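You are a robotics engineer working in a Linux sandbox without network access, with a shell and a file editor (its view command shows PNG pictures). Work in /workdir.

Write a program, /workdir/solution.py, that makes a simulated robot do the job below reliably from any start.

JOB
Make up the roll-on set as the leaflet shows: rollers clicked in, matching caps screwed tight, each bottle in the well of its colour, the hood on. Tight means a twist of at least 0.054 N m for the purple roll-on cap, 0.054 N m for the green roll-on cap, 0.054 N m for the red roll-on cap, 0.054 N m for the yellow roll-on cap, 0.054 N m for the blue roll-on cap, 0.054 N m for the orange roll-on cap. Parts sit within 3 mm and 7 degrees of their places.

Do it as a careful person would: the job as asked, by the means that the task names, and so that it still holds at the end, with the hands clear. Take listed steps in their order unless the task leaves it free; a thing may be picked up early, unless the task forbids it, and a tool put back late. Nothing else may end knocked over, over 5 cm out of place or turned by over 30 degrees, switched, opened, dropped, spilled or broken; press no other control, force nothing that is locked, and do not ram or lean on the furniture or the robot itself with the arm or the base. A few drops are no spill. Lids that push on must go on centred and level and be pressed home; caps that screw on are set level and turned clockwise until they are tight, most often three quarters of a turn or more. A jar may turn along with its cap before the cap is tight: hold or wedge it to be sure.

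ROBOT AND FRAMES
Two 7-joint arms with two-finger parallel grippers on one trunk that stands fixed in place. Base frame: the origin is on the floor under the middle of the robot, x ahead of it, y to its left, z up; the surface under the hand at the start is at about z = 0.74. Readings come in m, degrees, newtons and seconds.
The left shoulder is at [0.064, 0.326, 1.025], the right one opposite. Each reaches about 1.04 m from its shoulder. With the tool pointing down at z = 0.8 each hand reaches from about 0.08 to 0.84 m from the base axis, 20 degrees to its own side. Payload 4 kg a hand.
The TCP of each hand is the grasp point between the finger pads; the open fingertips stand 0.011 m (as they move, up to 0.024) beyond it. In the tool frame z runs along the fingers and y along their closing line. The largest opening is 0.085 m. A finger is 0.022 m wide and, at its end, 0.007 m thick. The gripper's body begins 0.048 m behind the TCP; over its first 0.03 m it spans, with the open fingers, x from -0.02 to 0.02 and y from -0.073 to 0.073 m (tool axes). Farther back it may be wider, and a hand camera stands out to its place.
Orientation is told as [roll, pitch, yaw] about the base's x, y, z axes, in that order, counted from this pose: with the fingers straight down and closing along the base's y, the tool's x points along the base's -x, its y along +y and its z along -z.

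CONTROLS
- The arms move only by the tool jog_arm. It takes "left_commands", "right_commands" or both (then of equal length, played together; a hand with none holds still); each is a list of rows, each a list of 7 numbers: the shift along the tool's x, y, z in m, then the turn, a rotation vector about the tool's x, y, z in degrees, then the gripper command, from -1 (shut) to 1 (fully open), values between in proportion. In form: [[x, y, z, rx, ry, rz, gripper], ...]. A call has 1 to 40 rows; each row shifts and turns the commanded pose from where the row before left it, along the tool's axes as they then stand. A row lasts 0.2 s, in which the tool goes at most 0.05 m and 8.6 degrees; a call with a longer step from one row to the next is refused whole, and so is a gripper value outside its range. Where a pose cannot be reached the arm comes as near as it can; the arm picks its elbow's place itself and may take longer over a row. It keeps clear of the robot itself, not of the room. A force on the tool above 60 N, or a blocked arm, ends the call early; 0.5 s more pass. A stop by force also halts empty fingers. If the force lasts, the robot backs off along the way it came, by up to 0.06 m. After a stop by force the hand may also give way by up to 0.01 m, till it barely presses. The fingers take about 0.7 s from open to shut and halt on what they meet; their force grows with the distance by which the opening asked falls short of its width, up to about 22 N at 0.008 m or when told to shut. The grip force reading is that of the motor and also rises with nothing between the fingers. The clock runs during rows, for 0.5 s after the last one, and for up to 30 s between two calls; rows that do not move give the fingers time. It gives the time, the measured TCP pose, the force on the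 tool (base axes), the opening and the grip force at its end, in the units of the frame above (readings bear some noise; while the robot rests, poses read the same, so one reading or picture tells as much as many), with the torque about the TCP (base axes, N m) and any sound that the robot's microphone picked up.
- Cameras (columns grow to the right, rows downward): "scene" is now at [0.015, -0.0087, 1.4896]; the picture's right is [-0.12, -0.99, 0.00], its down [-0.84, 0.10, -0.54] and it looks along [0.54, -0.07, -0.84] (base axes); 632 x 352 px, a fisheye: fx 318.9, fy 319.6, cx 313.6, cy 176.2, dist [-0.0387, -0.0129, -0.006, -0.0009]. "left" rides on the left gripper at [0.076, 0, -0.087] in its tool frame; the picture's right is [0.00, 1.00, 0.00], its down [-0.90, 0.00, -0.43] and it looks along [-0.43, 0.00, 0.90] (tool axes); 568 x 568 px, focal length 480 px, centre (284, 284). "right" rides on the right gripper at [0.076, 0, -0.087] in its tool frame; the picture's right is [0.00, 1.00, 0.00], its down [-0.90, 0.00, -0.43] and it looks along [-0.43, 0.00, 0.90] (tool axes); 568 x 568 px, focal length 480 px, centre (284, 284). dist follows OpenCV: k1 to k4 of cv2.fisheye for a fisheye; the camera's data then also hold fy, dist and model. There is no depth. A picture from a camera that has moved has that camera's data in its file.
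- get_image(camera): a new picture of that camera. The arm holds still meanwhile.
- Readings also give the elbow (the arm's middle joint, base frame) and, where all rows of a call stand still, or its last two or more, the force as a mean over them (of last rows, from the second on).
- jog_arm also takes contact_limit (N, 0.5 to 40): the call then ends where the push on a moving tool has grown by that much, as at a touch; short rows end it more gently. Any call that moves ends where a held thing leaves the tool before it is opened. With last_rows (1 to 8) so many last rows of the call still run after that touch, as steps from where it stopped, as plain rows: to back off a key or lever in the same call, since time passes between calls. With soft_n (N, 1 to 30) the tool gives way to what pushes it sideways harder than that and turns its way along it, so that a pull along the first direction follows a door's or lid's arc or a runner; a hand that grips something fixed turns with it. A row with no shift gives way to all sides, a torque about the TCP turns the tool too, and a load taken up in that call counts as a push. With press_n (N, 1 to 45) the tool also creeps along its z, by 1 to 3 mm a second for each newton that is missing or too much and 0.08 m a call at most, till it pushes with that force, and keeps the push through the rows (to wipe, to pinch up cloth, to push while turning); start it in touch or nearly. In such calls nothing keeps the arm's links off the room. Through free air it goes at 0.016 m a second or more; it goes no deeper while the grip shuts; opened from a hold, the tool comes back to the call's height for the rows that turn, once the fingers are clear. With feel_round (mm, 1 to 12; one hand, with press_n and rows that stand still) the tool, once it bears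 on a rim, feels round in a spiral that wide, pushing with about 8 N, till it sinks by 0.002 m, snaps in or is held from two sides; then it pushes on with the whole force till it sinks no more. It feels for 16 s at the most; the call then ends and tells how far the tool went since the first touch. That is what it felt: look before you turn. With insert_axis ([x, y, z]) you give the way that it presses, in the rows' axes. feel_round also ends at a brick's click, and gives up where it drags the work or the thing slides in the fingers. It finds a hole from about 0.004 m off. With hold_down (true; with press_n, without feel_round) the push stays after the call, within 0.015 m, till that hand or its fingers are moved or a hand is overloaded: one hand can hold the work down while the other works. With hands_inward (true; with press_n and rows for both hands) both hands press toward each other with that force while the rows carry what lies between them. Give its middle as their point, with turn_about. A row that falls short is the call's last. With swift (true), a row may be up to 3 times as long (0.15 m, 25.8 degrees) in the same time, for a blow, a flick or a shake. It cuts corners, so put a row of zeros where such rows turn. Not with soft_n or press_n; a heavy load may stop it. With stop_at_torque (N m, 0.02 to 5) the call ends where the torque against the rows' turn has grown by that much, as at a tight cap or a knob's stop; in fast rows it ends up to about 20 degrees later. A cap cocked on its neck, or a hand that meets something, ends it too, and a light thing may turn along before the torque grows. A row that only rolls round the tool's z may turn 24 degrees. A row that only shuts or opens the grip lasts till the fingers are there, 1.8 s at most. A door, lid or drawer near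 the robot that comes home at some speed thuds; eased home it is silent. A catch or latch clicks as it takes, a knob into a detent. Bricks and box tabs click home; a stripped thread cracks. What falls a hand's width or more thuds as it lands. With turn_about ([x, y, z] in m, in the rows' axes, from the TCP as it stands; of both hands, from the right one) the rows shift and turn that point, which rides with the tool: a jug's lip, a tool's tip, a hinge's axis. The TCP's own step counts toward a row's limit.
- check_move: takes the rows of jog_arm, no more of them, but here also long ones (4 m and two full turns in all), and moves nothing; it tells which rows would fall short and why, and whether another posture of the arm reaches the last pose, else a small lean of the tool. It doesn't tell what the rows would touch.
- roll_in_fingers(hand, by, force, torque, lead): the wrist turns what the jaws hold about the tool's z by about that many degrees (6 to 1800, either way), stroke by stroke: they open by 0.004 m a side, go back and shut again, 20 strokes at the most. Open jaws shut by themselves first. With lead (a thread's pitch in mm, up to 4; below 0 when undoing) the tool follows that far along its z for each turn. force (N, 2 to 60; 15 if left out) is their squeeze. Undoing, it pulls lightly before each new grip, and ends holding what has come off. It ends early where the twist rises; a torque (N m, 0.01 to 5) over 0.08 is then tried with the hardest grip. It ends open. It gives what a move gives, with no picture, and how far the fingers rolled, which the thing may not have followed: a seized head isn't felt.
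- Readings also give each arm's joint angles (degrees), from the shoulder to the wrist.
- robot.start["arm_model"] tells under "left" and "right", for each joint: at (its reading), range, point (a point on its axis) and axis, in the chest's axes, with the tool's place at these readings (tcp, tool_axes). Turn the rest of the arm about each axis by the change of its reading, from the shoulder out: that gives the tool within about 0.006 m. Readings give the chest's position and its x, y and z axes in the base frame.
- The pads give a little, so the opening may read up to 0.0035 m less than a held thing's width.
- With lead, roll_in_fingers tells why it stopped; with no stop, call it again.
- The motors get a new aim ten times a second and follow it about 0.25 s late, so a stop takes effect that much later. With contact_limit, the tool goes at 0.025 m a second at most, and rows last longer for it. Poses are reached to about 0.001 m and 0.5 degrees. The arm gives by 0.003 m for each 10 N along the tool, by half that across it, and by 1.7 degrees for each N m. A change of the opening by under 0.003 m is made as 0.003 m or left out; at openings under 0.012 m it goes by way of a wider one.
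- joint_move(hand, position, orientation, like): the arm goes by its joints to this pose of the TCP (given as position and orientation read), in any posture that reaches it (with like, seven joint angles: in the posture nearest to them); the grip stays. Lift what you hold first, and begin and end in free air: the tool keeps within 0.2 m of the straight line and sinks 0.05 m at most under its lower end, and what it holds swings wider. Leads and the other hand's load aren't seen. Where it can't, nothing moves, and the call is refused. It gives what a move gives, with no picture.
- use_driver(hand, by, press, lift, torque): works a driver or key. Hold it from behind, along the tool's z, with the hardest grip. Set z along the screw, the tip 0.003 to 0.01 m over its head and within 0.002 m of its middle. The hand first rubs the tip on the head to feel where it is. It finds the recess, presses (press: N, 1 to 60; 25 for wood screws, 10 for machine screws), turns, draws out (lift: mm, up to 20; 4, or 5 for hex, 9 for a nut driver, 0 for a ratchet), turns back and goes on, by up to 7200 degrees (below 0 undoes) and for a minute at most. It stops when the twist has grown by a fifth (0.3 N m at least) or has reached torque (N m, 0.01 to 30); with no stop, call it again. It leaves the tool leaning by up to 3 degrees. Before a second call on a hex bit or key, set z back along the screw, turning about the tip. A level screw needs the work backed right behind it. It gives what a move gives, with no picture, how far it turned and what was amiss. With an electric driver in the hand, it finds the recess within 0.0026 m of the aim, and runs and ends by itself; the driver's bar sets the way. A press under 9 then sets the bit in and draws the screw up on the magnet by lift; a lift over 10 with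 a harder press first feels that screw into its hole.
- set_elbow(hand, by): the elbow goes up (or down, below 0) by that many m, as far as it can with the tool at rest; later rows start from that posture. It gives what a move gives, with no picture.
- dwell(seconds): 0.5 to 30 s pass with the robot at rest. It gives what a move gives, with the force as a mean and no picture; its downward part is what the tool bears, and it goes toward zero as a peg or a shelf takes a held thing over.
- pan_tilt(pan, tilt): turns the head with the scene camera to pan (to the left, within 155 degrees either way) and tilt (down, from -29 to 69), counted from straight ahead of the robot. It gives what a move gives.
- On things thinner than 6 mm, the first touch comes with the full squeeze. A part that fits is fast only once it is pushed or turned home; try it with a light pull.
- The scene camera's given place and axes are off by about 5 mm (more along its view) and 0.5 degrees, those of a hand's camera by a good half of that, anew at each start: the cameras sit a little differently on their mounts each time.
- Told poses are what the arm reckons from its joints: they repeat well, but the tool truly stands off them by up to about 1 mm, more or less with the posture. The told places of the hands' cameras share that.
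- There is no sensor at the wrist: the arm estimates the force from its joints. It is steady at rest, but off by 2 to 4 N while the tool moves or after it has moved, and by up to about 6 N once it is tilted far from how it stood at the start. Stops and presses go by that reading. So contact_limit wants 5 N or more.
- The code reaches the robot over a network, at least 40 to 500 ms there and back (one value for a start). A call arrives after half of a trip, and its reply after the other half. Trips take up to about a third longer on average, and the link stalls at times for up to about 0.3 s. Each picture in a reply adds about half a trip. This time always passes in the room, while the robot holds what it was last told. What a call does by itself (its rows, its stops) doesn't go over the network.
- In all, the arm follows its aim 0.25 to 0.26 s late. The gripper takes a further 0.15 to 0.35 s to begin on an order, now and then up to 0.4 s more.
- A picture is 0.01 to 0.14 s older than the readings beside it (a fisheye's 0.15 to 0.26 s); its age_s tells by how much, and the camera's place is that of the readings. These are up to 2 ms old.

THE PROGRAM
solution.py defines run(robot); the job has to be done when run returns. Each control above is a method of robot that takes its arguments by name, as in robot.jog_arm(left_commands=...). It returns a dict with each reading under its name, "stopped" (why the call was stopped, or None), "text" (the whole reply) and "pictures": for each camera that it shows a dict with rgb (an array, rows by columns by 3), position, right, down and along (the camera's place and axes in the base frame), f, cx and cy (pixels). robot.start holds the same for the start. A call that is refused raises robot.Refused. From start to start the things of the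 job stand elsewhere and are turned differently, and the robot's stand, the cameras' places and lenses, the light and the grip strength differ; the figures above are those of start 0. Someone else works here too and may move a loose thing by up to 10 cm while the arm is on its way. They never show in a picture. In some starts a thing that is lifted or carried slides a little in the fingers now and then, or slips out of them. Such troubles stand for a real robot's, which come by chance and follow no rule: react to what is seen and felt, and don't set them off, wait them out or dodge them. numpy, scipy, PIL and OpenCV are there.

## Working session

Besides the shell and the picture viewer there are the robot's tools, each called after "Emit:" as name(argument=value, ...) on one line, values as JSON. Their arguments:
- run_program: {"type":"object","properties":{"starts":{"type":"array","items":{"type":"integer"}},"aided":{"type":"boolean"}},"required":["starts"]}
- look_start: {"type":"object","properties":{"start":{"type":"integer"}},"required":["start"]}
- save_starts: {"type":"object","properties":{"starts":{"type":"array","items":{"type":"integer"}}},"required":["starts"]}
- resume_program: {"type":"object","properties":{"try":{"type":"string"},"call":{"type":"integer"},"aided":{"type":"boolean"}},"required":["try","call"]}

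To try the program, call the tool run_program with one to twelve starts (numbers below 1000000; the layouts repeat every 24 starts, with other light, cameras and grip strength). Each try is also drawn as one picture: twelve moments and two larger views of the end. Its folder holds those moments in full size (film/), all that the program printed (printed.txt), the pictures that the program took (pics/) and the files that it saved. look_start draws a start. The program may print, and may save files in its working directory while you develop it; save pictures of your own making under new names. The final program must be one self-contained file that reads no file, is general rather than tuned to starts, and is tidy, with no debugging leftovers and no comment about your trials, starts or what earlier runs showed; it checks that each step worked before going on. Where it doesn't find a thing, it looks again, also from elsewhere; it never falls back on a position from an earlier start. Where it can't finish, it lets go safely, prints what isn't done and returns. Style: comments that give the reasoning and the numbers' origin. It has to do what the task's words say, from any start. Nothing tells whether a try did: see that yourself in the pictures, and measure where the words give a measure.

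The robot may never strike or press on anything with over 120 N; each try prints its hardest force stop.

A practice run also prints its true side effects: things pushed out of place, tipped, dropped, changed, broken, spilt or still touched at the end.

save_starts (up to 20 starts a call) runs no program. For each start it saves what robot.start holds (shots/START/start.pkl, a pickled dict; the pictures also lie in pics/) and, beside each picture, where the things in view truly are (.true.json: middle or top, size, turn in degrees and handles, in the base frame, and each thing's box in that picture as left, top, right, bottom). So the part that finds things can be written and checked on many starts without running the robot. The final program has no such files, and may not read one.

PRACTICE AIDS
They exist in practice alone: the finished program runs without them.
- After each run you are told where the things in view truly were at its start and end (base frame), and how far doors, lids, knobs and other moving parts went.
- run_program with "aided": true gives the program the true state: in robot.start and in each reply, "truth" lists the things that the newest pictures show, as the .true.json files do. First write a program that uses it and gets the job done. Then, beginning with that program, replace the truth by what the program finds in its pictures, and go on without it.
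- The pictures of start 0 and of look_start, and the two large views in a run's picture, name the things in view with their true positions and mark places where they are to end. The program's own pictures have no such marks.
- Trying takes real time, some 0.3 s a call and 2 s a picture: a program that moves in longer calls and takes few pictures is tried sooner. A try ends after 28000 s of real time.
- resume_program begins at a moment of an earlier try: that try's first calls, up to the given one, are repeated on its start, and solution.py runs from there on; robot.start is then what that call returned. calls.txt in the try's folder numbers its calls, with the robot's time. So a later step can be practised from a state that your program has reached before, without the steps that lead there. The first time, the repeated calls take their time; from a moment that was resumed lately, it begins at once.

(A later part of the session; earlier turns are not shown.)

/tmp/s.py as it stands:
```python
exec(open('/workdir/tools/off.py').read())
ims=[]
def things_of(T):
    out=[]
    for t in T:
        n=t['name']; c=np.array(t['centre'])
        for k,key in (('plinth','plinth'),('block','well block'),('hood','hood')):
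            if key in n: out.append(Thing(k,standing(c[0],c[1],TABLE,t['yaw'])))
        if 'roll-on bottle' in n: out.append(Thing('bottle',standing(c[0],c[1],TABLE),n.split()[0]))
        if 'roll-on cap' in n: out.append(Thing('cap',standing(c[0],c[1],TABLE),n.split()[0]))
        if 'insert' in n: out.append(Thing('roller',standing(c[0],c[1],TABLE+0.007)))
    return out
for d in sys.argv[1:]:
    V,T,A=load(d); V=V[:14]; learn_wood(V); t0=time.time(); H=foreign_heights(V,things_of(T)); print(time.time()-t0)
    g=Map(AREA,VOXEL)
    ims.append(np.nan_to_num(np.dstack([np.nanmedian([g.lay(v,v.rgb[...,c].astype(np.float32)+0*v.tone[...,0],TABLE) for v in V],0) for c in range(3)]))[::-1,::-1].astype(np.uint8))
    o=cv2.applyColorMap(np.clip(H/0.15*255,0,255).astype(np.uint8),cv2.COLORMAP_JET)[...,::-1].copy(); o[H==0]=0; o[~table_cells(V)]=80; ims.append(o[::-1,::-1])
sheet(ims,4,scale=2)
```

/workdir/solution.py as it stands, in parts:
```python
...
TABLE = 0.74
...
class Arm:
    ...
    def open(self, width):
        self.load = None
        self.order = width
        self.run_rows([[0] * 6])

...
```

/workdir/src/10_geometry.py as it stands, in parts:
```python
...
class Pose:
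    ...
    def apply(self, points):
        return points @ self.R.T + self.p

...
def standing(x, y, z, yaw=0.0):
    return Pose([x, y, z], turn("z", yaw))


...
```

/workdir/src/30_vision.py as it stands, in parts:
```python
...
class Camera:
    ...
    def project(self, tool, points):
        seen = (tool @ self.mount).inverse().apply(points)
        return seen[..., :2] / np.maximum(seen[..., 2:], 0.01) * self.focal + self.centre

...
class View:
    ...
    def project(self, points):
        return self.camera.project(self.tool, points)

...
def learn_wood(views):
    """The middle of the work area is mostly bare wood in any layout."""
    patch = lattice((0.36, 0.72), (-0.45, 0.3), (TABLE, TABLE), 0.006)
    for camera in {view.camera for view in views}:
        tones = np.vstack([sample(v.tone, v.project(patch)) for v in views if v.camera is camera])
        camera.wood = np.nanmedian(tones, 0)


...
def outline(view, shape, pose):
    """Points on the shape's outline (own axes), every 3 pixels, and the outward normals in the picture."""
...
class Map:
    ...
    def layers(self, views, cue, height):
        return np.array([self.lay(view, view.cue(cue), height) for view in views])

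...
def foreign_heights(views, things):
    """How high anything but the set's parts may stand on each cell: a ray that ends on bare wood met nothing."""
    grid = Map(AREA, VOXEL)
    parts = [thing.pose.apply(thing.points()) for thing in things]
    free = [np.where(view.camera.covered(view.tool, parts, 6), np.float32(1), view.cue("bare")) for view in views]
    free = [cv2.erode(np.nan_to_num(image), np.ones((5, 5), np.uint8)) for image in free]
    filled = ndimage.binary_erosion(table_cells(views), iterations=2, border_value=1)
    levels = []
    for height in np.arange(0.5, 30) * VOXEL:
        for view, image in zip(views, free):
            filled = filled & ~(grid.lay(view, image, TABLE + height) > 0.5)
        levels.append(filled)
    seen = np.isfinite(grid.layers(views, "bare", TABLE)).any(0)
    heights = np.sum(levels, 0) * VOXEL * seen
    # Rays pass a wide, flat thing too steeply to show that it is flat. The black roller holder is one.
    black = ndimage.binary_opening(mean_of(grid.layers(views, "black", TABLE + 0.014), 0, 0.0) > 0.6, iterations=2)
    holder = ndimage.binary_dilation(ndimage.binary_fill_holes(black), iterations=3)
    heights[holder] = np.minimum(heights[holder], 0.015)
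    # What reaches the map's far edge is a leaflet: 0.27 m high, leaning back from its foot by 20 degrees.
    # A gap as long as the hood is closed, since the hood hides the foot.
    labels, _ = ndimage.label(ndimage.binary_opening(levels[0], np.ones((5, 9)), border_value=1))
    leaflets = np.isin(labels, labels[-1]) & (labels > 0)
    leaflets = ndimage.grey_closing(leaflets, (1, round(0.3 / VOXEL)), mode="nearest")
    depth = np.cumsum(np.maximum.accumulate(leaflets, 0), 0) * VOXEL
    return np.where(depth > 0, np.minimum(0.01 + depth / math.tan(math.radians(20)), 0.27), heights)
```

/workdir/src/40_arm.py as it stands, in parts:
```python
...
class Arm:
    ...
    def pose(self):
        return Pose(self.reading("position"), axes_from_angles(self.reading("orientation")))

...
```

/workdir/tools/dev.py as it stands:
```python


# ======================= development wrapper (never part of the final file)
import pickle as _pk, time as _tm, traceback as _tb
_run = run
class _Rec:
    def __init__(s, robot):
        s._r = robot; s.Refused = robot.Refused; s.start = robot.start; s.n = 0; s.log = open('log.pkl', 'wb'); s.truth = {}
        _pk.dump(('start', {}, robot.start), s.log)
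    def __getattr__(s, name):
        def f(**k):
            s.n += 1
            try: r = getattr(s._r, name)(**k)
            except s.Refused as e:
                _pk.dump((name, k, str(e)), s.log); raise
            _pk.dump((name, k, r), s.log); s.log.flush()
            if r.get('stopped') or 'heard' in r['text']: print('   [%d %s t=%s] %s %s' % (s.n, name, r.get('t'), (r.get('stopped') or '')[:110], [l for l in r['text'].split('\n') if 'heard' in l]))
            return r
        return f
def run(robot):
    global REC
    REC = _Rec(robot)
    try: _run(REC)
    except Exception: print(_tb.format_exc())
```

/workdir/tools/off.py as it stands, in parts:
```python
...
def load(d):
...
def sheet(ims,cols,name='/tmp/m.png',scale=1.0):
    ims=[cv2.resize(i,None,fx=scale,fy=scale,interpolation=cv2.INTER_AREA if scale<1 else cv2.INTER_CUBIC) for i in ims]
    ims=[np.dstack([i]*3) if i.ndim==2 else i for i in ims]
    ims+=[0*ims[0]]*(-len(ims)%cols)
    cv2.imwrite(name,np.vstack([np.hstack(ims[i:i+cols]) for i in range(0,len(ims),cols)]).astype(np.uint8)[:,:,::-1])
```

View /tmp/m.png

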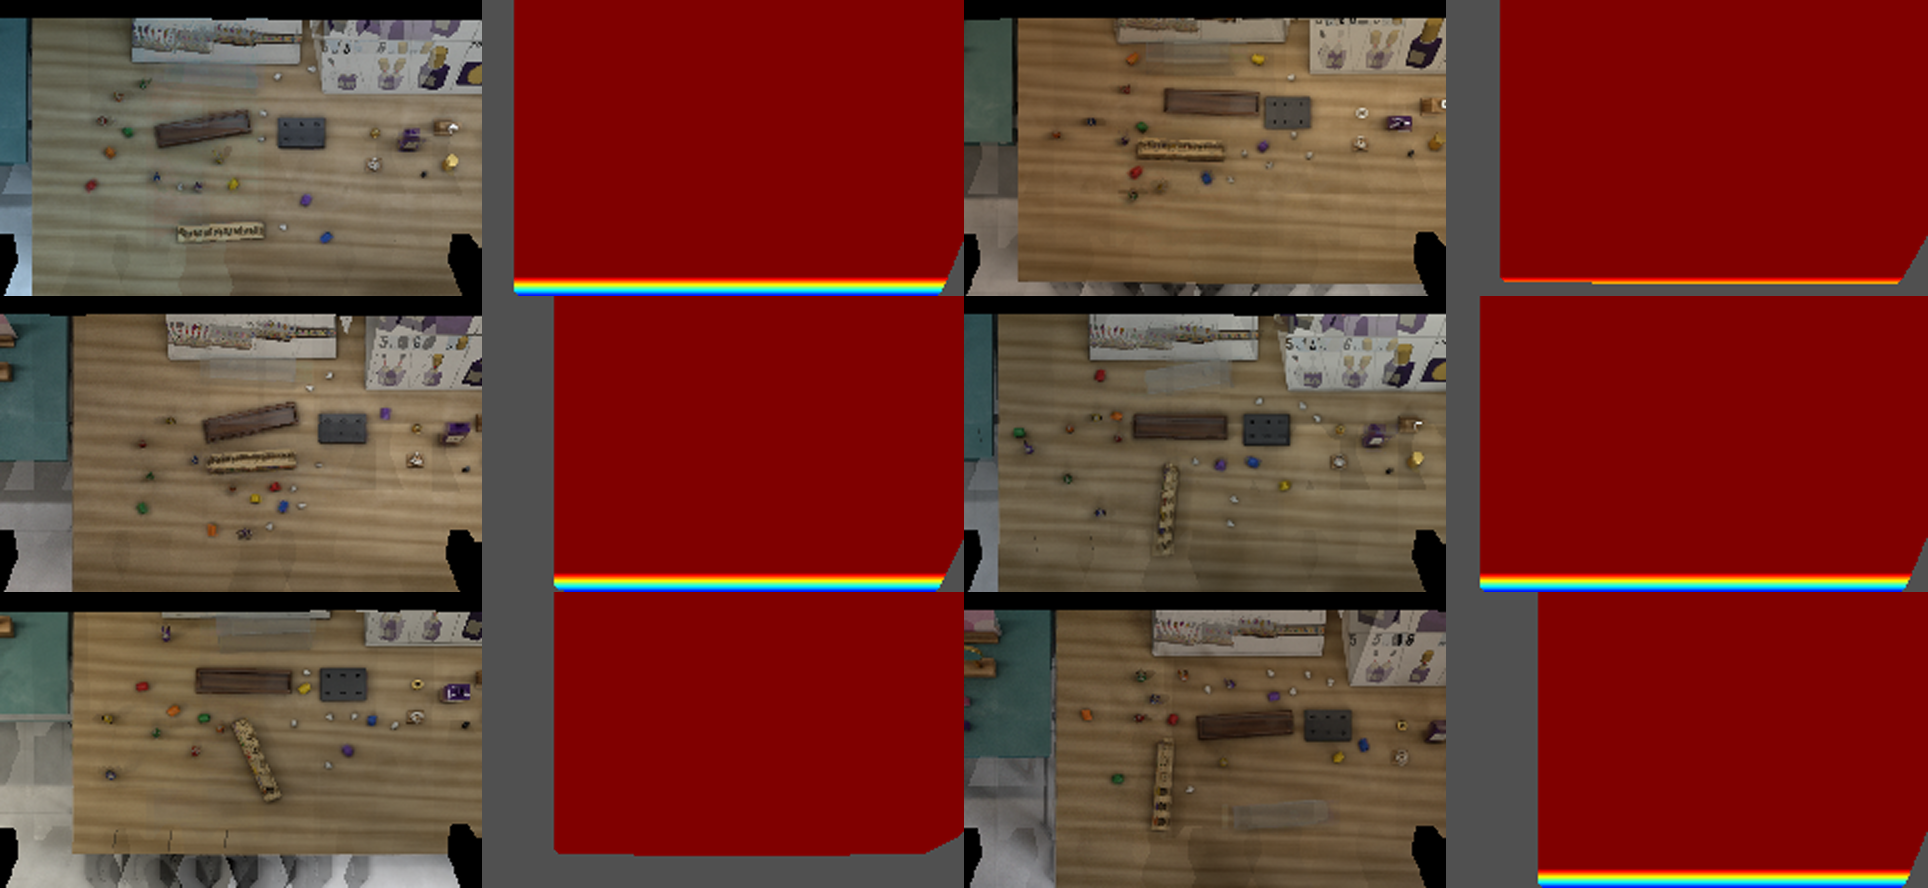

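```bash
cd /workdir && sed -i 's/ndimage.binary_opening(levels\[0\], np.ones((5, 9)), border_value=1)/ndimage.grey_opening(levels[0], (5, 9), mode="nearest")/' src/30_vision.py
cat src/*.py tools/collect.py tools/dev.py > solution.py
sed -i 's/scale=2)/scale=1.4)/' /tmp/s.py; python3 /tmp/s.py 015_start{0,1,3,5,6,9} 2>&1 | grep -v -i -e Warn -e append
```

```text
0.7099647521972656
0.5229570865631104
0.49713635444641113
0.4738035202026367
0.4393134117126465
0.45267200469970703
```

View /tmp/m.png

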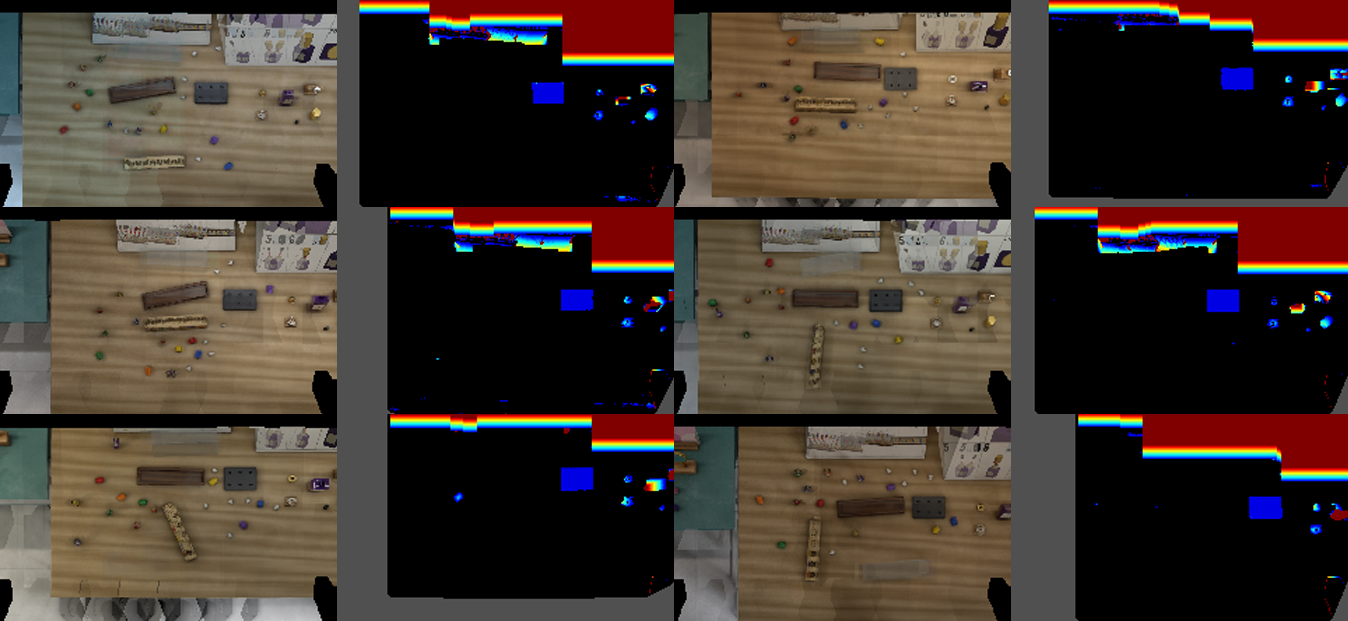

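```bash
cd /workdir && python3 - <<'E'
p='src/30_vision.py'; s=open(p).read()
a=s.index('    # What reaches the map'); b=s.index('    leaflets = np.isin')
s=s[:a]+'''    # What reaches the map's far edge is a leaflet: 0.27 m high, leaning back from its foot by 20 degrees.
    # Gaps are closed where it shows drawings of wood, and where the hood hides its foot.
    paper = ndimage.grey_opening(levels[0] & ~holder, (3, 15), mode="nearest")
    labels, _ = ndimage.label(ndimage.grey_closing(paper, (11, 1), mode="nearest"))
'''+s[b:]
s=s.replace('''    seen = np.isfinite(grid.layers(views, "bare", TABLE)).any(0)
''','''    seen = ndimage.binary_erosion(np.isfinite(grid.layers(views, "bare", TABLE)).any(0), iterations=2)
''')
open(p,'w').write(s)
E
cat src/*.py tools/collect.py tools/dev.py > solution.py
python3 /tmp/s.py 015_start{0,1,3,5,6,9,2,4,7,8,10,11} 2>&1 | grep -v -i -e Warn -e append | head -1
```

```text
0.6564712524414062
```

View /tmp/m.png

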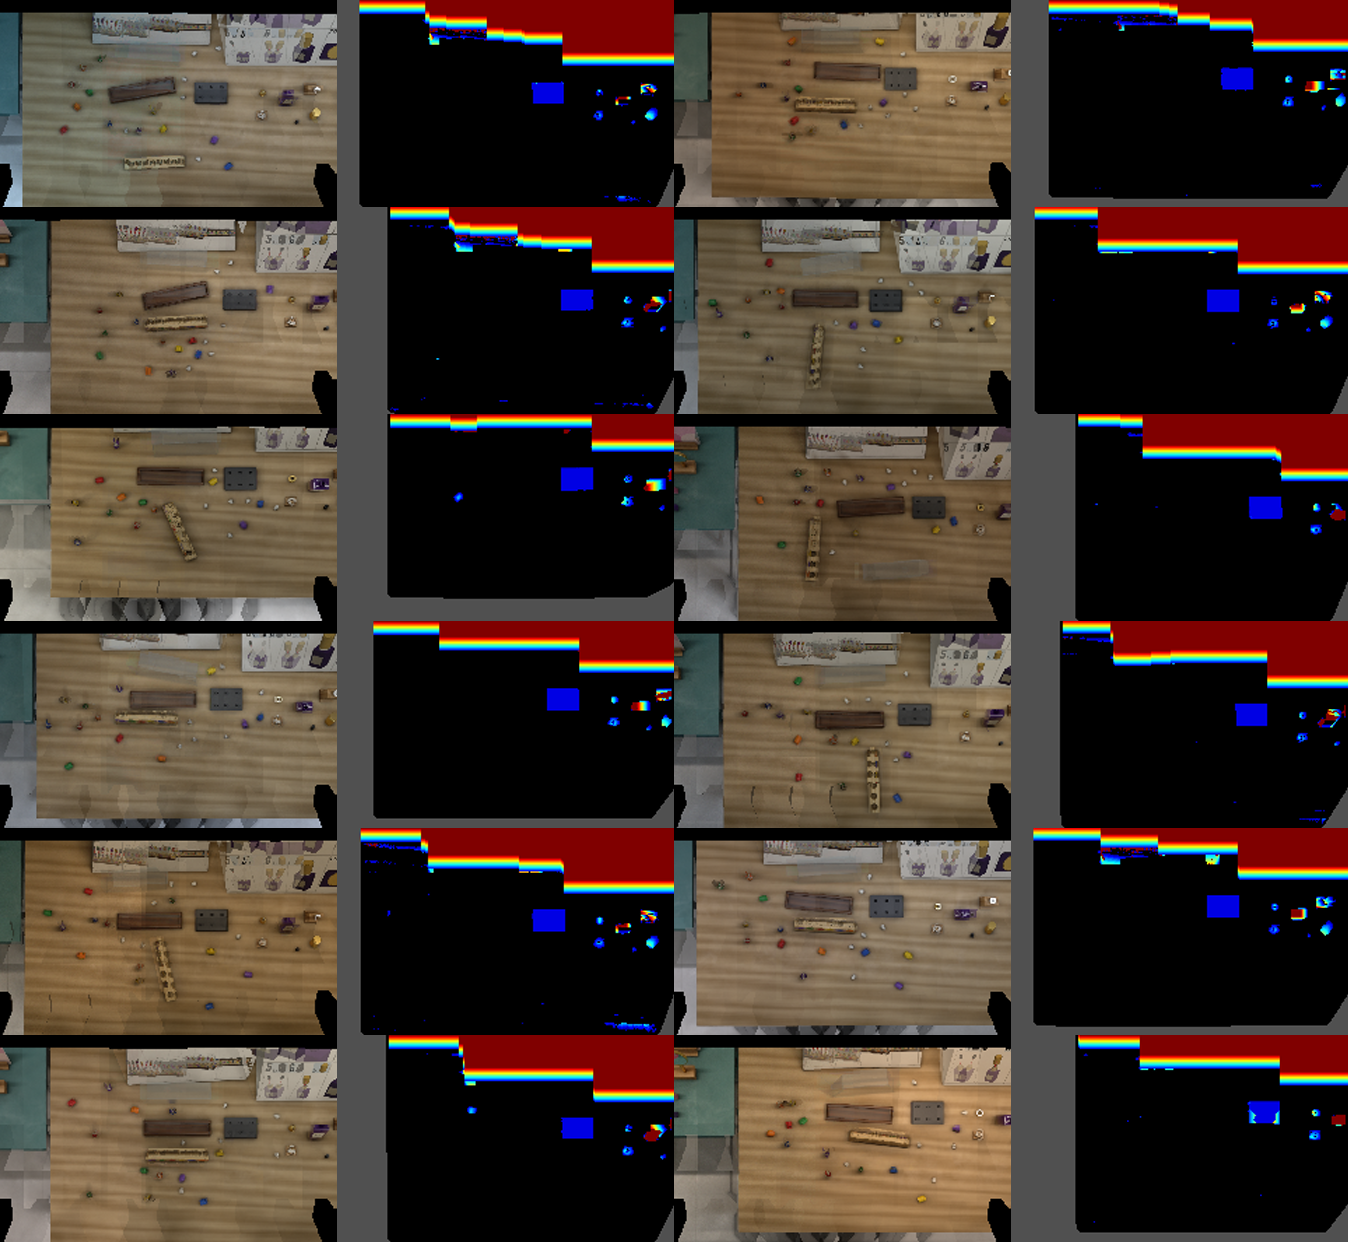

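Emit:
run_program(starts=[0,1,3,6,7,9,11], aided=true)

```text
start 0: the program ran to its end; ended at 420 s after 146 calls; force stops 0; side effects: none; picture: runs/016_start0/film.png
truly, at the start (base frame, m): dark wooden plinth middle [0.635, 0.033, 0.747], turned -80.0 degrees; bamboo well block middle [0.381, -0.014, 0.755], turned 92.0 degrees; purple lavender roll-on bottle middle [0.491, 0.045, 0.771], turned -160.0 degrees; green tea tree roll-on bottle middle [0.746, 0.183, 0.771], turned 131.0 degrees; red rosehip roll-on bottle middle [0.657, 0.281, 0.771], turned -136.0 degrees; yellow chamomile roll-on bottle middle [0.559, -0.008, 0.771], turned -81.0 degrees; blue juniper roll-on bottle middle [0.515, 0.149, 0.771], turned 110.0 degrees; orange neroli roll-on bottle middle [0.714, 0.243, 0.771], turned 38.0 degrees; clear display hood middle [0.748, 0.01, 0.794], turned -94.0 degrees; white roller insert middle [0.764, -0.155, 0.747], turned 47.0 degrees; white roller insert middle [0.674, -0.119, 0.746], turned -174.0 degrees; white roller insert middle [0.609, -0.114, 0.746], turned 29.0 degrees; white roller insert middle [0.39, -0.17, 0.746], turned 80.0 degrees; white roller insert middle [0.784, -0.239, 0.746], turned 87.0 degrees; white roller insert middle [0.493, 0.091, 0.747], turned -102.0 degrees; purple roll-on cap middle [0.457, -0.225, 0.75], turned 156.0 degrees
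truly, at the end (base frame, m): dark wooden plinth middle [0.635, 0.033, 0.747], turned -80.0 degrees; bamboo well block middle [0.381, -0.014, 0.755], turned 92.0 degrees; purple lavender roll-on bottle middle [0.491, 0.045, 0.771], turned -160.0 degrees; green tea tree roll-on bottle middle [0.746, 0.183, 0.771], turned 131.0 degrees; red rosehip roll-on bottle middle [0.657, 0.281, 0.771], turned -136.0 degrees; yellow chamomile roll-on bottle middle [0.559, -0.008, 0.771], turned -81.0 degrees; blue juniper roll-on bottle middle [0.515, 0.149, 0.771], turned 110.0 degrees; orange neroli roll-on bottle middle [0.714, 0.243, 0.771], turned 38.0 degrees; clear display hood middle [0.748, 0.01, 0.794], turned -94.0 degrees; purple roll-on cap middle [0.457, -0.225, 0.75], turned 156.0 degrees; green roll-on cap middle [0.627, 0.221, 0.75], turned -141.0 degrees; red roll-on cap middle [0.497, 0.312, 0.75], turned -44.0 degrees; yellow roll-on cap middle [0.497, -0.043, 0.75], turned 127.0 degrees; blue roll-on cap middle [0.365, -0.278, 0.75], turned -46.0 degrees; orange roll-on cap middle [0.576, 0.266, 0.75], turned 49.0 degrees; black spray button middle [0.522, -0.52, 0.746], turned -90.0 degrees
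VIEW 62 block left 92 0 0.21
VIEW 65 block left 182 0 0.21
VIEW 68 block left 272 0 0.21
VIEW 71 block left 362 0 0.21
VIEW 74 plinth left 0 25 0.25
VIEW 77 plinth left 0 25 0.25
VIEW 80 plinth left 90 15 0.25
VIEW 83 plinth left -90 25 0.25
VIEW 86 hood left 0 25 0.25
VIEW 89 hood left 0 25 0.25
VIEW 92 hood left 45 45 0.25
VIEW 96 hood left -90 35 0.25
none green cap left
none green cap left
VIEW 99 red cap left 46 0 0.18
VIEW 102 red cap left 226 0 0.18
VIEW 105 orange cap left 139 0 0.18
VIEW 108 orange cap left 319 0 0.18
VIEW 113 block right 92 0 0.21
VIEW 116 block right 182 0 0.21
VIEW 119 block right 272 0 0.21
VIEW 122 block right 362 0 0.21
VIEW 125 purple cap right 246 0 0.18
VIEW 128 purple cap right 426 0 0.18
VIEW 131 yellow cap right 217 0 0.18
VIEW 135 yellow cap right 397 0 0.18
VIEW 138 blue cap right 44 0 0.18
VIEW 141 blue cap right 224 0 0.18
none roller right
none roller right
VIEW 144 roller right 119 0 0.18

start 1: the program ran to its end; ended at 412 s after 142 calls; force stops 0; side effects: none; picture: runs/016_start1/film.png
truly, at the start (base frame, m): dark wooden plinth middle [0.7, -0.075, 0.747], turned -92.0 degrees; bamboo well block middle [0.576, 0.002, 0.755], turned 89.0 degrees; purple lavender roll-on bottle middle [0.603, 0.142, 0.771], turned 79.0 degrees; green tea tree roll-on bottle middle [0.465, 0.119, 0.771], turned 58.0 degrees; red rosehip roll-on bottle middle [0.729, 0.137, 0.771], turned 123.0 degrees; yellow chamomile roll-on bottle middle [0.487, 0.05, 0.771], turned -125.0 degrees; blue juniper roll-on bottle middle [0.65, 0.227, 0.771], turned -28.0 degrees; orange neroli roll-on bottle middle [0.616, 0.313, 0.771], turned -132.0 degrees; clear display hood middle [0.789, -0.021, 0.794], turned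 -90.0 degrees; white roller insert middle [0.573, -0.157, 0.746], turned 108.0 degrees; white roller insert middle [0.568, -0.319, 0.746], turned 30.0 degrees; white roller insert middle [0.545, -0.219, 0.746], turned 145.0 degrees; white roller insert middle [0.619, -0.281, 0.746], turned -94.0 degrees; white roller insert middle [0.762, -0.275, 0.746], turned -50.0 degrees; white roller insert middle [0.509, -0.123, 0.746], turned 146.0 degrees; purple roll-on cap middle [0.59, -0.203, 0.75], turned 139.0 degrees
truly, at the end (base frame, m): dark wooden plinth middle [0.7, -0.075, 0.747], turned -92.0 degrees; bamboo well block middle [0.576, 0.002, 0.755], turned 89.0 degrees; purple lavender roll-on bottle middle [0.603, 0.142, 0.771], turned 79.0 degrees; green tea tree roll-on bottle middle [0.465, 0.119, 0.771], turned 58.0 degrees; red rosehip roll-on bottle middle [0.729, 0.137, 0.771], turned 123.0 degrees; yellow chamomile roll-on bottle middle [0.487, 0.05, 0.771], turned -125.0 degrees; blue juniper roll-on bottle middle [0.65, 0.227, 0.771], turned -28.0 degrees; orange neroli roll-on bottle middle [0.616, 0.313, 0.771], turned -132.0 degrees; clear display hood middle [0.789, -0.021, 0.794], turned -90.0 degrees; white roller insert middle [0.568, -0.319, 0.746], turned 30.0 degrees; purple roll-on cap middle [0.59, -0.203, 0.75], turned 139.0 degrees; green roll-on cap middle [0.636, 0.099, 0.75], turned -135.0 degrees; red roll-on cap middle [0.523, 0.114, 0.75], turned -57.0 degrees; blue roll-on cap middle [0.512, -0.064, 0.75], turned -153.0 degrees; ring rest middle [0.595, -0.445, 0.748], turned -90.0 degrees; tall gold cap middle [0.595, -0.63, 0.757], turned -90.0 degrees
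VIEW 61 block left 89 0 0.21
VIEW 64 block left 179 0 0.21
VIEW 67 block left 269 0 0.21
VIEW 70 block left 359 0 0.21
VIEW 73 green cap left -45 0 0.18
VIEW 77 green cap left 135 0 0.18
VIEW 80 red cap left 33 0 0.18
VIEW 84 red cap left 213 10 0.18
none orange cap left
none orange cap left
VIEW 89 block right 89 0 0.21
VIEW 92 block right 179 0 0.21
VIEW 95 block right 269 0 0.21
VIEW 98 block right 359 0 0.21
VIEW 101 plinth right 0 25 0.25
VIEW 104 plinth right 0 25 0.25
VIEW 107 plinth right 90 25 0.25
VIEW 110 plinth right -90 5 0.25
VIEW 113 hood right 0 25 0.25
VIEW 116 hood right 0 25 0.25
VIEW 119 hood right 68 25 0.25
none hood right
VIEW 122 purple cap right 229 0 0.18
VIEW 125 purple cap right 409 0 0.18
VIEW 128 blue cap right -63 0 0.18
VIEW 131 blue cap right 117 0 0.18
none yellow cap right
none yellow cap right
VIEW 134 roller right 198 0 0.18
VIEW 137 roller right 120 0 0.18
VIEW 140 roller right 235 0 0.18

start 3: the program ran to its end; ended at 357 s after 142 calls; force stops 0; side effects: none; picture: runs/016_start3/film.png
truly, at the start (base frame, m): dark wooden plinth middle [0.641, -0.084, 0.747], turned -79.0 degrees; bamboo well block middle [0.539, -0.087, 0.755], turned -87.0 degrees; purple lavender roll-on bottle middle [0.368, -0.074, 0.771], turned -47.0 degrees; green tea tree roll-on bottle middle [0.509, 0.167, 0.771], turned 168.0 degrees; red rosehip roll-on bottle middle [0.589, 0.187, 0.771], turned 16.0 degrees; yellow chamomile roll-on bottle middle [0.648, 0.114, 0.771], turned 118.0 degrees; blue juniper roll-on bottle middle [0.55, 0.055, 0.771], turned -49.0 degrees; orange neroli roll-on bottle middle [0.476, -0.04, 0.771], turned 123.0 degrees; clear display hood middle [0.75, -0.08, 0.794], turned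 -93.0 degrees; white roller insert middle [0.757, -0.283, 0.746], turned 41.0 degrees; white roller insert middle [0.534, -0.256, 0.746], turned -123.0 degrees; white roller insert middle [0.476, -0.191, 0.746], turned -44.0 degrees; white roller insert middle [0.726, -0.232, 0.746], turned -35.0 degrees; purple roll-on cap middle [0.664, -0.421, 0.75], turned -4.0 degrees; green roll-on cap middle [0.43, 0.188, 0.75], turned 28.0 degrees; red roll-on cap middle [0.479, -0.146, 0.75], turned -76.0 degrees
truly, at the end (base frame, m): dark wooden plinth middle [0.641, -0.084, 0.747], turned -79.0 degrees; bamboo well block middle [0.539, -0.087, 0.755], turned -87.0 degrees; purple lavender roll-on bottle middle [0.368, -0.074, 0.771], turned -47.0 degrees; green tea tree roll-on bottle middle [0.509, 0.167, 0.771], turned 168.0 degrees; red rosehip roll-on bottle middle [0.589, 0.187, 0.771], turned 16.0 degrees; yellow chamomile roll-on bottle middle [0.648, 0.114, 0.771], turned 118.0 degrees; blue juniper roll-on bottle middle [0.55, 0.055, 0.771], turned -49.0 degrees; orange neroli roll-on bottle middle [0.476, -0.04, 0.771], turned 123.0 degrees; clear display hood middle [0.75, -0.08, 0.794], turned -93.0 degrees; white roller insert middle [0.382, -0.133, 0.746], turned -120.0 degrees; purple roll-on cap middle [0.664, -0.421, 0.75], turned -4.0 degrees; green roll-on cap middle [0.43, 0.188, 0.75], turned 28.0 degrees; red roll-on cap middle [0.479, -0.146, 0.75], turned -76.0 degrees; yellow roll-on cap middle [0.451, -0.097, 0.75], turned 85.0 degrees; blue roll-on cap middle [0.431, -0.167, 0.75], turned -23.0 degrees; orange roll-on cap middle [0.375, 0.011, 0.75], turned 179.0 degrees
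VIEW 62 block left -87 0 0.21
VIEW 65 block left 3 0 0.21
VIEW 68 block left 93 0 0.21
VIEW 71 block left 183 0 0.21
VIEW 74 green cap left 118 0 0.18
VIEW 78 green cap left 298 0 0.18
VIEW 81 orange cap left 269 0 0.18
VIEW 84 orange cap left 449 0 0.18
VIEW 89 block right -87 0 0.21
VIEW 92 block right 3 0 0.21
VIEW 95 block right 93 0 0.21
VIEW 98 block right 183 0 0.21
VIEW 101 plinth right 0 25 0.25
VIEW 104 plinth right 0 25 0.25
VIEW 107 plinth right 90 25 0.25
VIEW 110 plinth right -90 25 0.25
VIEW 113 hood right 0 25 0.25
VIEW 116 hood right 0 25 0.25
VIEW 119 hood right 90 25 0.25
VIEW 122 hood right -45 25 0.25
none purple cap right
none purple cap right
VIEW 125 red cap right 14 0 0.18
VIEW 128 red cap right 194 0 0.18
none yellow cap right
none yellow cap right
VIEW 131 blue cap right 67 0 0.18
VIEW 134 blue cap right 247 0 0.18
none roller right
VIEW 137 roller right -33 0 0.18
VIEW 140 roller right 46 0 0.18

start 6: the program ran to its end; ended at 393 s after 153 calls; force stops 0; side effects: none; picture: runs/016_start6/film.png
truly, at the start (base frame, m): dark wooden plinth middle [0.734, -0.067, 0.747], turned -91.0 degrees; bamboo well block middle [0.539, -0.098, 0.755], turned -155.0 degrees; purple lavender roll-on bottle middle [0.846, 0.126, 0.771], turned -168.0 degrees; green tea tree roll-on bottle middle [0.606, 0.151, 0.771], turned 118.0 degrees; red rosehip roll-on bottle middle [0.56, 0.054, 0.771], turned 176.0 degrees; yellow chamomile roll-on bottle middle [0.641, 0.272, 0.771], turned -145.0 degrees; blue juniper roll-on bottle middle [0.5, 0.264, 0.771], turned -115.0 degrees; orange neroli roll-on bottle middle [0.616, -0.01, 0.771], turned -178.0 degrees; clear display hood middle [0.832, -0.12, 0.794], turned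 -88.0 degrees; white roller insert middle [0.646, -0.282, 0.747], turned 128.0 degrees; white roller insert middle [0.648, -0.342, 0.746], turned -122.0 degrees; white roller insert middle [0.524, -0.278, 0.746], turned 168.0 degrees; white roller insert middle [0.621, -0.442, 0.746], turned -50.0 degrees; white roller insert middle [0.627, -0.192, 0.746], turned -12.0 degrees; white roller insert middle [0.755, -0.223, 0.746], turned -14.0 degrees; purple roll-on cap middle [0.56, -0.326, 0.75], turned -134.0 degrees
truly, at the end (base frame, m): dark wooden plinth middle [0.734, -0.067, 0.747], turned -91.0 degrees; bamboo well block middle [0.539, -0.098, 0.755], turned -155.0 degrees; purple lavender roll-on bottle middle [0.846, 0.126, 0.771], turned -168.0 degrees; green tea tree roll-on bottle middle [0.606, 0.151, 0.771], turned 118.0 degrees; red rosehip roll-on bottle middle [0.56, 0.054, 0.771], turned 176.0 degrees; yellow chamomile roll-on bottle middle [0.641, 0.272, 0.771], turned -145.0 degrees; blue juniper roll-on bottle middle [0.5, 0.264, 0.771], turned -115.0 degrees; orange neroli roll-on bottle middle [0.616, -0.01, 0.771], turned -178.0 degrees; clear display hood middle [0.832, -0.12, 0.794], turned -88.0 degrees; purple roll-on cap middle [0.56, -0.326, 0.75], turned -134.0 degrees; green roll-on cap middle [0.643, 0.032, 0.75], turned 102.0 degrees; red roll-on cap middle [0.721, 0.186, 0.75], turned -85.0 degrees; yellow roll-on cap middle [0.715, -0.217, 0.75], turned 124.0 degrees; blue roll-on cap middle [0.637, -0.386, 0.75], turned 172.0 degrees; orange roll-on cap middle [0.661, 0.107, 0.75], turned -55.0 degrees; white neck ring middle [0.645, -0.495, 0.756], turned -90.0 degrees
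VIEW 62 block left -155 0 0.21
VIEW 65 block left -65 0 0.21
VIEW 68 block left 25 0 0.21
VIEW 71 block left 115 0 0.21
none green cap left
VIEW 74 green cap left 372 -10 0.18
VIEW 77 red cap left 5 0 0.18
VIEW 80 red cap left 185 0 0.18
VIEW 83 orange cap left 35 -20 0.18
none orange cap left
VIEW 90 block right -155 0 0.21
VIEW 93 block right -65 0 0.21
VIEW 96 block right 25 0 0.21
VIEW 99 block right 115 0 0.21
VIEW 102 plinth right 0 25 0.25
VIEW 105 plinth right 0 25 0.25
VIEW 108 plinth right 90 25 0.25
VIEW 111 plinth right -45 25 0.25
VIEW 114 hood right 0 25 0.25
VIEW 117 hood right 0 25 0.25
VIEW 120 hood right 68 35 0.25
VIEW 124 hood right -45 45 0.25
VIEW 127 purple cap right -44 0 0.18
VIEW 130 purple cap right 136 0 0.18
VIEW 133 yellow cap right 214 0 0.18
VIEW 136 yellow cap right 394 0 0.18
VIEW 139 blue cap right 262 0 0.18
VIEW 142 blue cap right 442 0 0.18
VIEW 145 roller right 218 0 0.18
VIEW 148 roller right -32 0 0.18
VIEW 151 roller right 258 0 0.18

start 7: the program ran to its end; ended at 389 s after 150 calls; force stops 0; side effects: none; picture: runs/016_start7/film.png
truly, at the start (base frame, m): dark wooden plinth middle [0.625, 0.01, 0.747], turned -90.0 degrees; bamboo well block middle [0.45, -0.048, 0.755], turned -167.0 degrees; purple lavender roll-on bottle middle [0.6, 0.323, 0.771], turned 164.0 degrees; green tea tree roll-on bottle middle [0.695, -0.073, 0.771], turned 147.0 degrees; red rosehip roll-on bottle middle [0.614, 0.163, 0.771], turned -48.0 degrees; yellow chamomile roll-on bottle middle [0.414, 0.051, 0.771], turned -116.0 degrees; blue juniper roll-on bottle middle [0.629, 0.209, 0.771], turned 81.0 degrees; orange neroli roll-on bottle middle [0.464, 0.049, 0.771], turned 137.0 degrees; clear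 display hood middle [0.752, 0.058, 0.794], turned -88.0 degrees; white roller insert middle [0.687, -0.01, 0.746], turned 35.0 degrees; white roller insert middle [0.567, -0.31, 0.746], turned -131.0 degrees; white roller insert middle [0.755, -0.153, 0.746], turned 38.0 degrees; white roller insert middle [0.559, 0.109, 0.746], turned 173.0 degrees; white roller insert middle [0.54, 0.036, 0.746], turned 159.0 degrees; white roller insert middle [0.754, -0.071, 0.747], turned 93.0 degrees; purple roll-on cap middle [0.433, -0.345, 0.75], turned -96.0 degrees
truly, at the end (base frame, m): dark wooden plinth middle [0.625, 0.01, 0.747], turned -90.0 degrees; bamboo well block middle [0.45, -0.048, 0.755], turned -167.0 degrees; purple lavender roll-on bottle middle [0.6, 0.323, 0.771], turned 164.0 degrees; green tea tree roll-on bottle middle [0.695, -0.073, 0.771], turned 147.0 degrees; red rosehip roll-on bottle middle [0.614, 0.163, 0.771], turned -48.0 degrees; yellow chamomile roll-on bottle middle [0.414, 0.051, 0.771], turned -116.0 degrees; blue juniper roll-on bottle middle [0.629, 0.209, 0.771], turned 81.0 degrees; orange neroli roll-on bottle middle [0.464, 0.049, 0.771], turned 137.0 degrees; clear display hood middle [0.752, 0.058, 0.794], turned -88.0 degrees; purple roll-on cap middle [0.433, -0.345, 0.75], turned -96.0 degrees; green roll-on cap middle [0.654, 0.375, 0.75], turned 83.0 degrees; yellow roll-on cap middle [0.515, -0.212, 0.75], turned 84.0 degrees; blue roll-on cap middle [0.321, -0.208, 0.75], turned -77.0 degrees; orange roll-on cap middle [0.502, 0.256, 0.75], turned 87.0 degrees; black spray button middle [0.522, -0.52, 0.746], turned -90.0 degrees; white neck ring middle [0.545, -0.395, 0.756], turned -90.0 degrees
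VIEW 61 block left -167 0 0.21
VIEW 64 block left -77 0 0.21
VIEW 67 block left 13 0 0.21
VIEW 70 block left 103 0 0.21
VIEW 73 plinth left 0 25 0.25
VIEW 76 plinth left 0 25 0.25
VIEW 79 plinth left 90 15 0.25
VIEW 82 plinth left -90 25 0.25
VIEW 85 hood left 0 25 0.25
VIEW 88 hood left 0 25 0.25
VIEW 91 hood left 45 25 0.25
VIEW 95 hood left -90 35 0.25
VIEW 98 green cap left 173 10 0.18
VIEW 101 green cap left 353 0 0.18
VIEW 105 red cap left 160 -20 0.18
none red cap left
VIEW 110 orange cap left 177 0 0.18
VIEW 113 orange cap left 357 0 0.18
VIEW 118 block right -167 0 0.21
VIEW 121 block right -77 0 0.21
VIEW 124 block right 13 0 0.21
VIEW 127 block right 103 0 0.21
VIEW 130 purple cap right -6 0 0.18
VIEW 133 purple cap right 174 0 0.18
VIEW 136 yellow cap right 174 0 0.18
VIEW 139 yellow cap right 354 0 0.18
VIEW 142 blue cap right 13 0 0.18
VIEW 145 blue cap right 193 0 0.18
none roller right
VIEW 148 roller right -41 0 0.18
none roller right

start 9: the program ran to its end; ended at 399 s after 156 calls; force stops 0; side effects: none; picture: runs/016_start9/film.png
truly, at the start (base frame, m): dark wooden plinth middle [0.626, -0.159, 0.747], turned -87.0 degrees; bamboo well block middle [0.475, 0.045, 0.755], turned 176.0 degrees; purple lavender roll-on bottle middle [0.726, -0.123, 0.771], turned 121.0 degrees; green tea tree roll-on bottle middle [0.743, 0.099, 0.771], turned 149.0 degrees; red rosehip roll-on bottle middle [0.644, 0.103, 0.771], turned -143.0 degrees; yellow chamomile roll-on bottle middle [0.533, -0.104, 0.771], turned -41.0 degrees; blue juniper roll-on bottle middle [0.689, 0.067, 0.771], turned 147.0 degrees; orange neroli roll-on bottle middle [0.746, -0.007, 0.771], turned -83.0 degrees; clear display hood middle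 [0.407, -0.252, 0.794], turned -87.0 degrees; white roller insert middle [0.753, -0.222, 0.746], turned 123.0 degrees; white roller insert middle [0.714, -0.065, 0.746], turned 123.0 degrees; white roller insert middle [0.751, -0.315, 0.746], turned -170.0 degrees; white roller insert middle [0.465, -0.021, 0.746], turned 124.0 degrees; white roller insert middle [0.709, -0.278, 0.746], turned 82.0 degrees; purple roll-on cap middle [0.696, -0.229, 0.75], turned 102.0 degrees; green roll-on cap middle [0.492, 0.156, 0.75], turned -81.0 degrees
truly, at the end (base frame, m): dark wooden plinth middle [0.626, -0.159, 0.747], turned -87.0 degrees; bamboo well block middle [0.475, 0.045, 0.755], turned 176.0 degrees; purple lavender roll-on bottle middle [0.726, -0.123, 0.771], turned 121.0 degrees; green tea tree roll-on bottle middle [0.743, 0.099, 0.771], turned 149.0 degrees; red rosehip roll-on bottle middle [0.644, 0.103, 0.771], turned -143.0 degrees; yellow chamomile roll-on bottle middle [0.533, -0.104, 0.771], turned -41.0 degrees; blue juniper roll-on bottle middle [0.689, 0.067, 0.771], turned 147.0 degrees; orange neroli roll-on bottle middle [0.746, -0.007, 0.771], turned -83.0 degrees; clear display hood middle [0.407, -0.252, 0.794], turned -87.0 degrees; green roll-on cap middle [0.492, 0.156, 0.75], turned -81.0 degrees; red roll-on cap middle [0.64, 0.021, 0.75], turned -26.0 degrees; yellow roll-on cap middle [0.545, -0.39, 0.75], turned 117.0 degrees; orange roll-on cap middle [0.652, 0.235, 0.75], turned -163.0 degrees; ring rest middle [0.545, -0.545, 0.748], turned -90.0 degrees; purple tester lipstick middle [0.622, 0.536, 0.777], turned -98.0 degrees; purple scent flask middle [0.6, -0.63, 0.779], turned -90.0 degrees
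VIEW 61 block left 176 0 0.21
VIEW 64 block left 266 0 0.21
VIEW 67 block left 356 0 0.21
VIEW 70 block left 446 0 0.21
VIEW 73 green cap left 9 0 0.18
VIEW 76 green cap left 189 0 0.18
VIEW 83 red cap left 64 0 0.18
VIEW 87 red cap left 244 0 0.18
VIEW 91 orange cap left -73 0 0.18
VIEW 94 orange cap left 107 0 0.18
VIEW 99 block right 176 0 0.21
VIEW 102 block right 266 0 0.21
VIEW 105 block right 356 0 0.21
VIEW 108 block right 446 0 0.21
VIEW 111 plinth right 0 25 0.25
VIEW 114 plinth right 0 25 0.25
VIEW 117 plinth right 90 25 0.25
VIEW 120 plinth right -90 25 0.25
VIEW 123 hood right 0 25 0.25
VIEW 126 hood right 0 25 0.25
VIEW 130 hood right 90 25 0.25
VIEW 133 hood right -90 25 0.25
VIEW 136 purple cap right 192 0 0.18
VIEW 139 purple cap right 372 0 0.18
VIEW 142 yellow cap right 207 0 0.18
VIEW 145 yellow cap right 387 0 0.18
VIEW 148 blue cap right 109 0 0.18
VIEW 151 blue cap right 289 0 0.18
VIEW 154 roller right 213 -10 0.18
none roller right
none roller right

start 11: the program ran to its end; ended at 344 s after 147 calls; force stops 0; side effects: none; picture: runs/016_start11/film.png
truly, at the start (base frame, m): dark wooden plinth middle [0.672, -0.123, 0.747], turned -93.0 degrees; bamboo well block middle [0.582, -0.193, 0.755], turned 83.0 degrees; purple lavender roll-on bottle middle [0.528, -0.007, 0.771], turned 135.0 degrees; green tea tree roll-on bottle middle [0.474, -0.128, 0.771], turned 43.0 degrees; red rosehip roll-on bottle middle [0.456, -0.014, 0.771], turned 146.0 degrees; yellow chamomile roll-on bottle middle [0.709, 0.113, 0.771], turned 113.0 degrees; blue juniper roll-on bottle middle [0.565, 0.136, 0.771], turned 18.0 degrees; orange neroli roll-on bottle middle [0.703, 0.156, 0.771], turned -8.0 degrees; clear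 display hood middle [0.762, -0.135, 0.794], turned -86.0 degrees; white roller insert middle [0.78, -0.318, 0.746], turned -49.0 degrees; white roller insert middle [0.492, -0.078, 0.746], turned -31.0 degrees; white roller insert middle [0.557, -0.335, 0.746], turned 19.0 degrees; white roller insert middle [0.553, -0.459, 0.746], turned -174.0 degrees; white roller insert middle [0.435, -0.387, 0.746], turned 94.0 degrees; purple roll-on cap middle [0.615, -0.467, 0.75], turned -103.0 degrees; green roll-on cap middle [0.649, 0.08, 0.75], turned -49.0 degrees
truly, at the end (base frame, m): dark wooden plinth middle [0.672, -0.123, 0.747], turned -93.0 degrees; bamboo well block middle [0.582, -0.193, 0.755], turned 83.0 degrees; purple lavender roll-on bottle middle [0.528, -0.007, 0.771], turned 135.0 degrees; green tea tree roll-on bottle middle [0.474, -0.128, 0.771], turned 43.0 degrees; red rosehip roll-on bottle middle [0.456, -0.014, 0.771], turned 146.0 degrees; yellow chamomile roll-on bottle middle [0.709, 0.113, 0.771], turned 113.0 degrees; blue juniper roll-on bottle middle [0.565, 0.136, 0.771], turned 18.0 degrees; orange neroli roll-on bottle middle [0.703, 0.156, 0.771], turned -8.0 degrees; clear display hood middle [0.762, -0.135, 0.794], turned -86.0 degrees; white roller insert middle [0.557, -0.335, 0.746], turned 19.0 degrees; white roller insert middle [0.435, -0.387, 0.746], turned 94.0 degrees; green roll-on cap middle [0.649, 0.08, 0.75], turned -49.0 degrees; red roll-on cap middle [0.635, 0.129, 0.75], turned 8.0 degrees; yellow roll-on cap middle [0.37, -0.344, 0.75], turned -70.0 degrees; blue roll-on cap middle [0.471, -0.243, 0.75], turned 85.0 degrees; orange roll-on cap middle [0.603, 0.196, 0.75], turned 89.0 degrees
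none block left
none block left
VIEW 62 block left 263 12 0.21
VIEW 65 block left 353 12 0.21
VIEW 68 green cap left 41 0 0.18
VIEW 72 green cap left 221 0 0.18
none red cap left
none red cap left
VIEW 75 orange cap left 179 10 0.18
VIEW 80 orange cap left 359 -10 0.18
VIEW 85 block right 83 0 0.21
VIEW 88 block right 173 0 0.21
VIEW 91 block right 263 0 0.21
VIEW 94 block right 353 0 0.21
VIEW 97 plinth right 0 25 0.25
VIEW 100 plinth right 0 25 0.25
VIEW 103 plinth right 90 25 0.25
VIEW 107 plinth right -90 25 0.25
VIEW 110 hood right 0 25 0.25
VIEW 113 hood right 0 25 0.25
VIEW 116 hood right 90 35 0.25
VIEW 120 hood right -45 25 0.25
VIEW 124 purple cap right -13 50 0.18
none purple cap right
VIEW 128 yellow cap right 20 0 0.18
VIEW 131 yellow cap right 200 0 0.18
VIEW 134 blue cap right 175 0 0.18
VIEW 137 blue cap right 355 0 0.18
none roller right
VIEW 141 roller right 59 10 0.18
VIEW 145 roller right 109 0 0.18
```

```bash
cd /workdir && cat >> tools/off.py <<'E'
def tagged(d):
    V,T,A=load(d); learn_wood(V[:14]); tags={}
    for l in open(f'/workdir/runs/{d}/printed.txt'):
        w=l.split()
        if w and w[0]=='VIEW': tags[int(w[1])]=' '.join(w[2:-4])
    for v in V: v.tag=tags.get(v.n,'survey')
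    return V,T,A
def tpose(T,key):
    t=[t for t in T if key in t['name']][0]; return standing(t['centre'][0],t['centre'][1],TABLE,t['yaw'])
def draw(v,shape,pose,im=None,col=(255,0,255)):
    im=v.rgb.copy() if im is None else im
    pts,_=outline(v,shape,pose)
    for u in np.round(v.project(pose.apply(pts))).astype(int)[::2]:
        if 0<=u[0]<568 and 0<=u[1]<568: im[u[1],u[0]]=col
    return im
E
cat > /tmp/s.py <<'E'
exec(open('/workdir/tools/off.py').read())
ims=[]
for d in sys.argv[2:]:
    V,T,A=tagged(d)
    ims+=[np.clip(v.rgb*1.3,0,255).astype(np.uint8) for v in V if v.tag==sys.argv[1]][-4:]
sheet(ims,4,scale=0.85)
E
python3 /tmp/s.py plinth 016_start{0,6,11}; cp /tmp/m.png /tmp/m1.png;  python3 /tmp/s.py block 016_start{0,7,11}; cp /tmp/m.png /tmp/m2.png; python3 /tmp/s.py hood 016_start{0,6,11}
```

```text
(no output)
```

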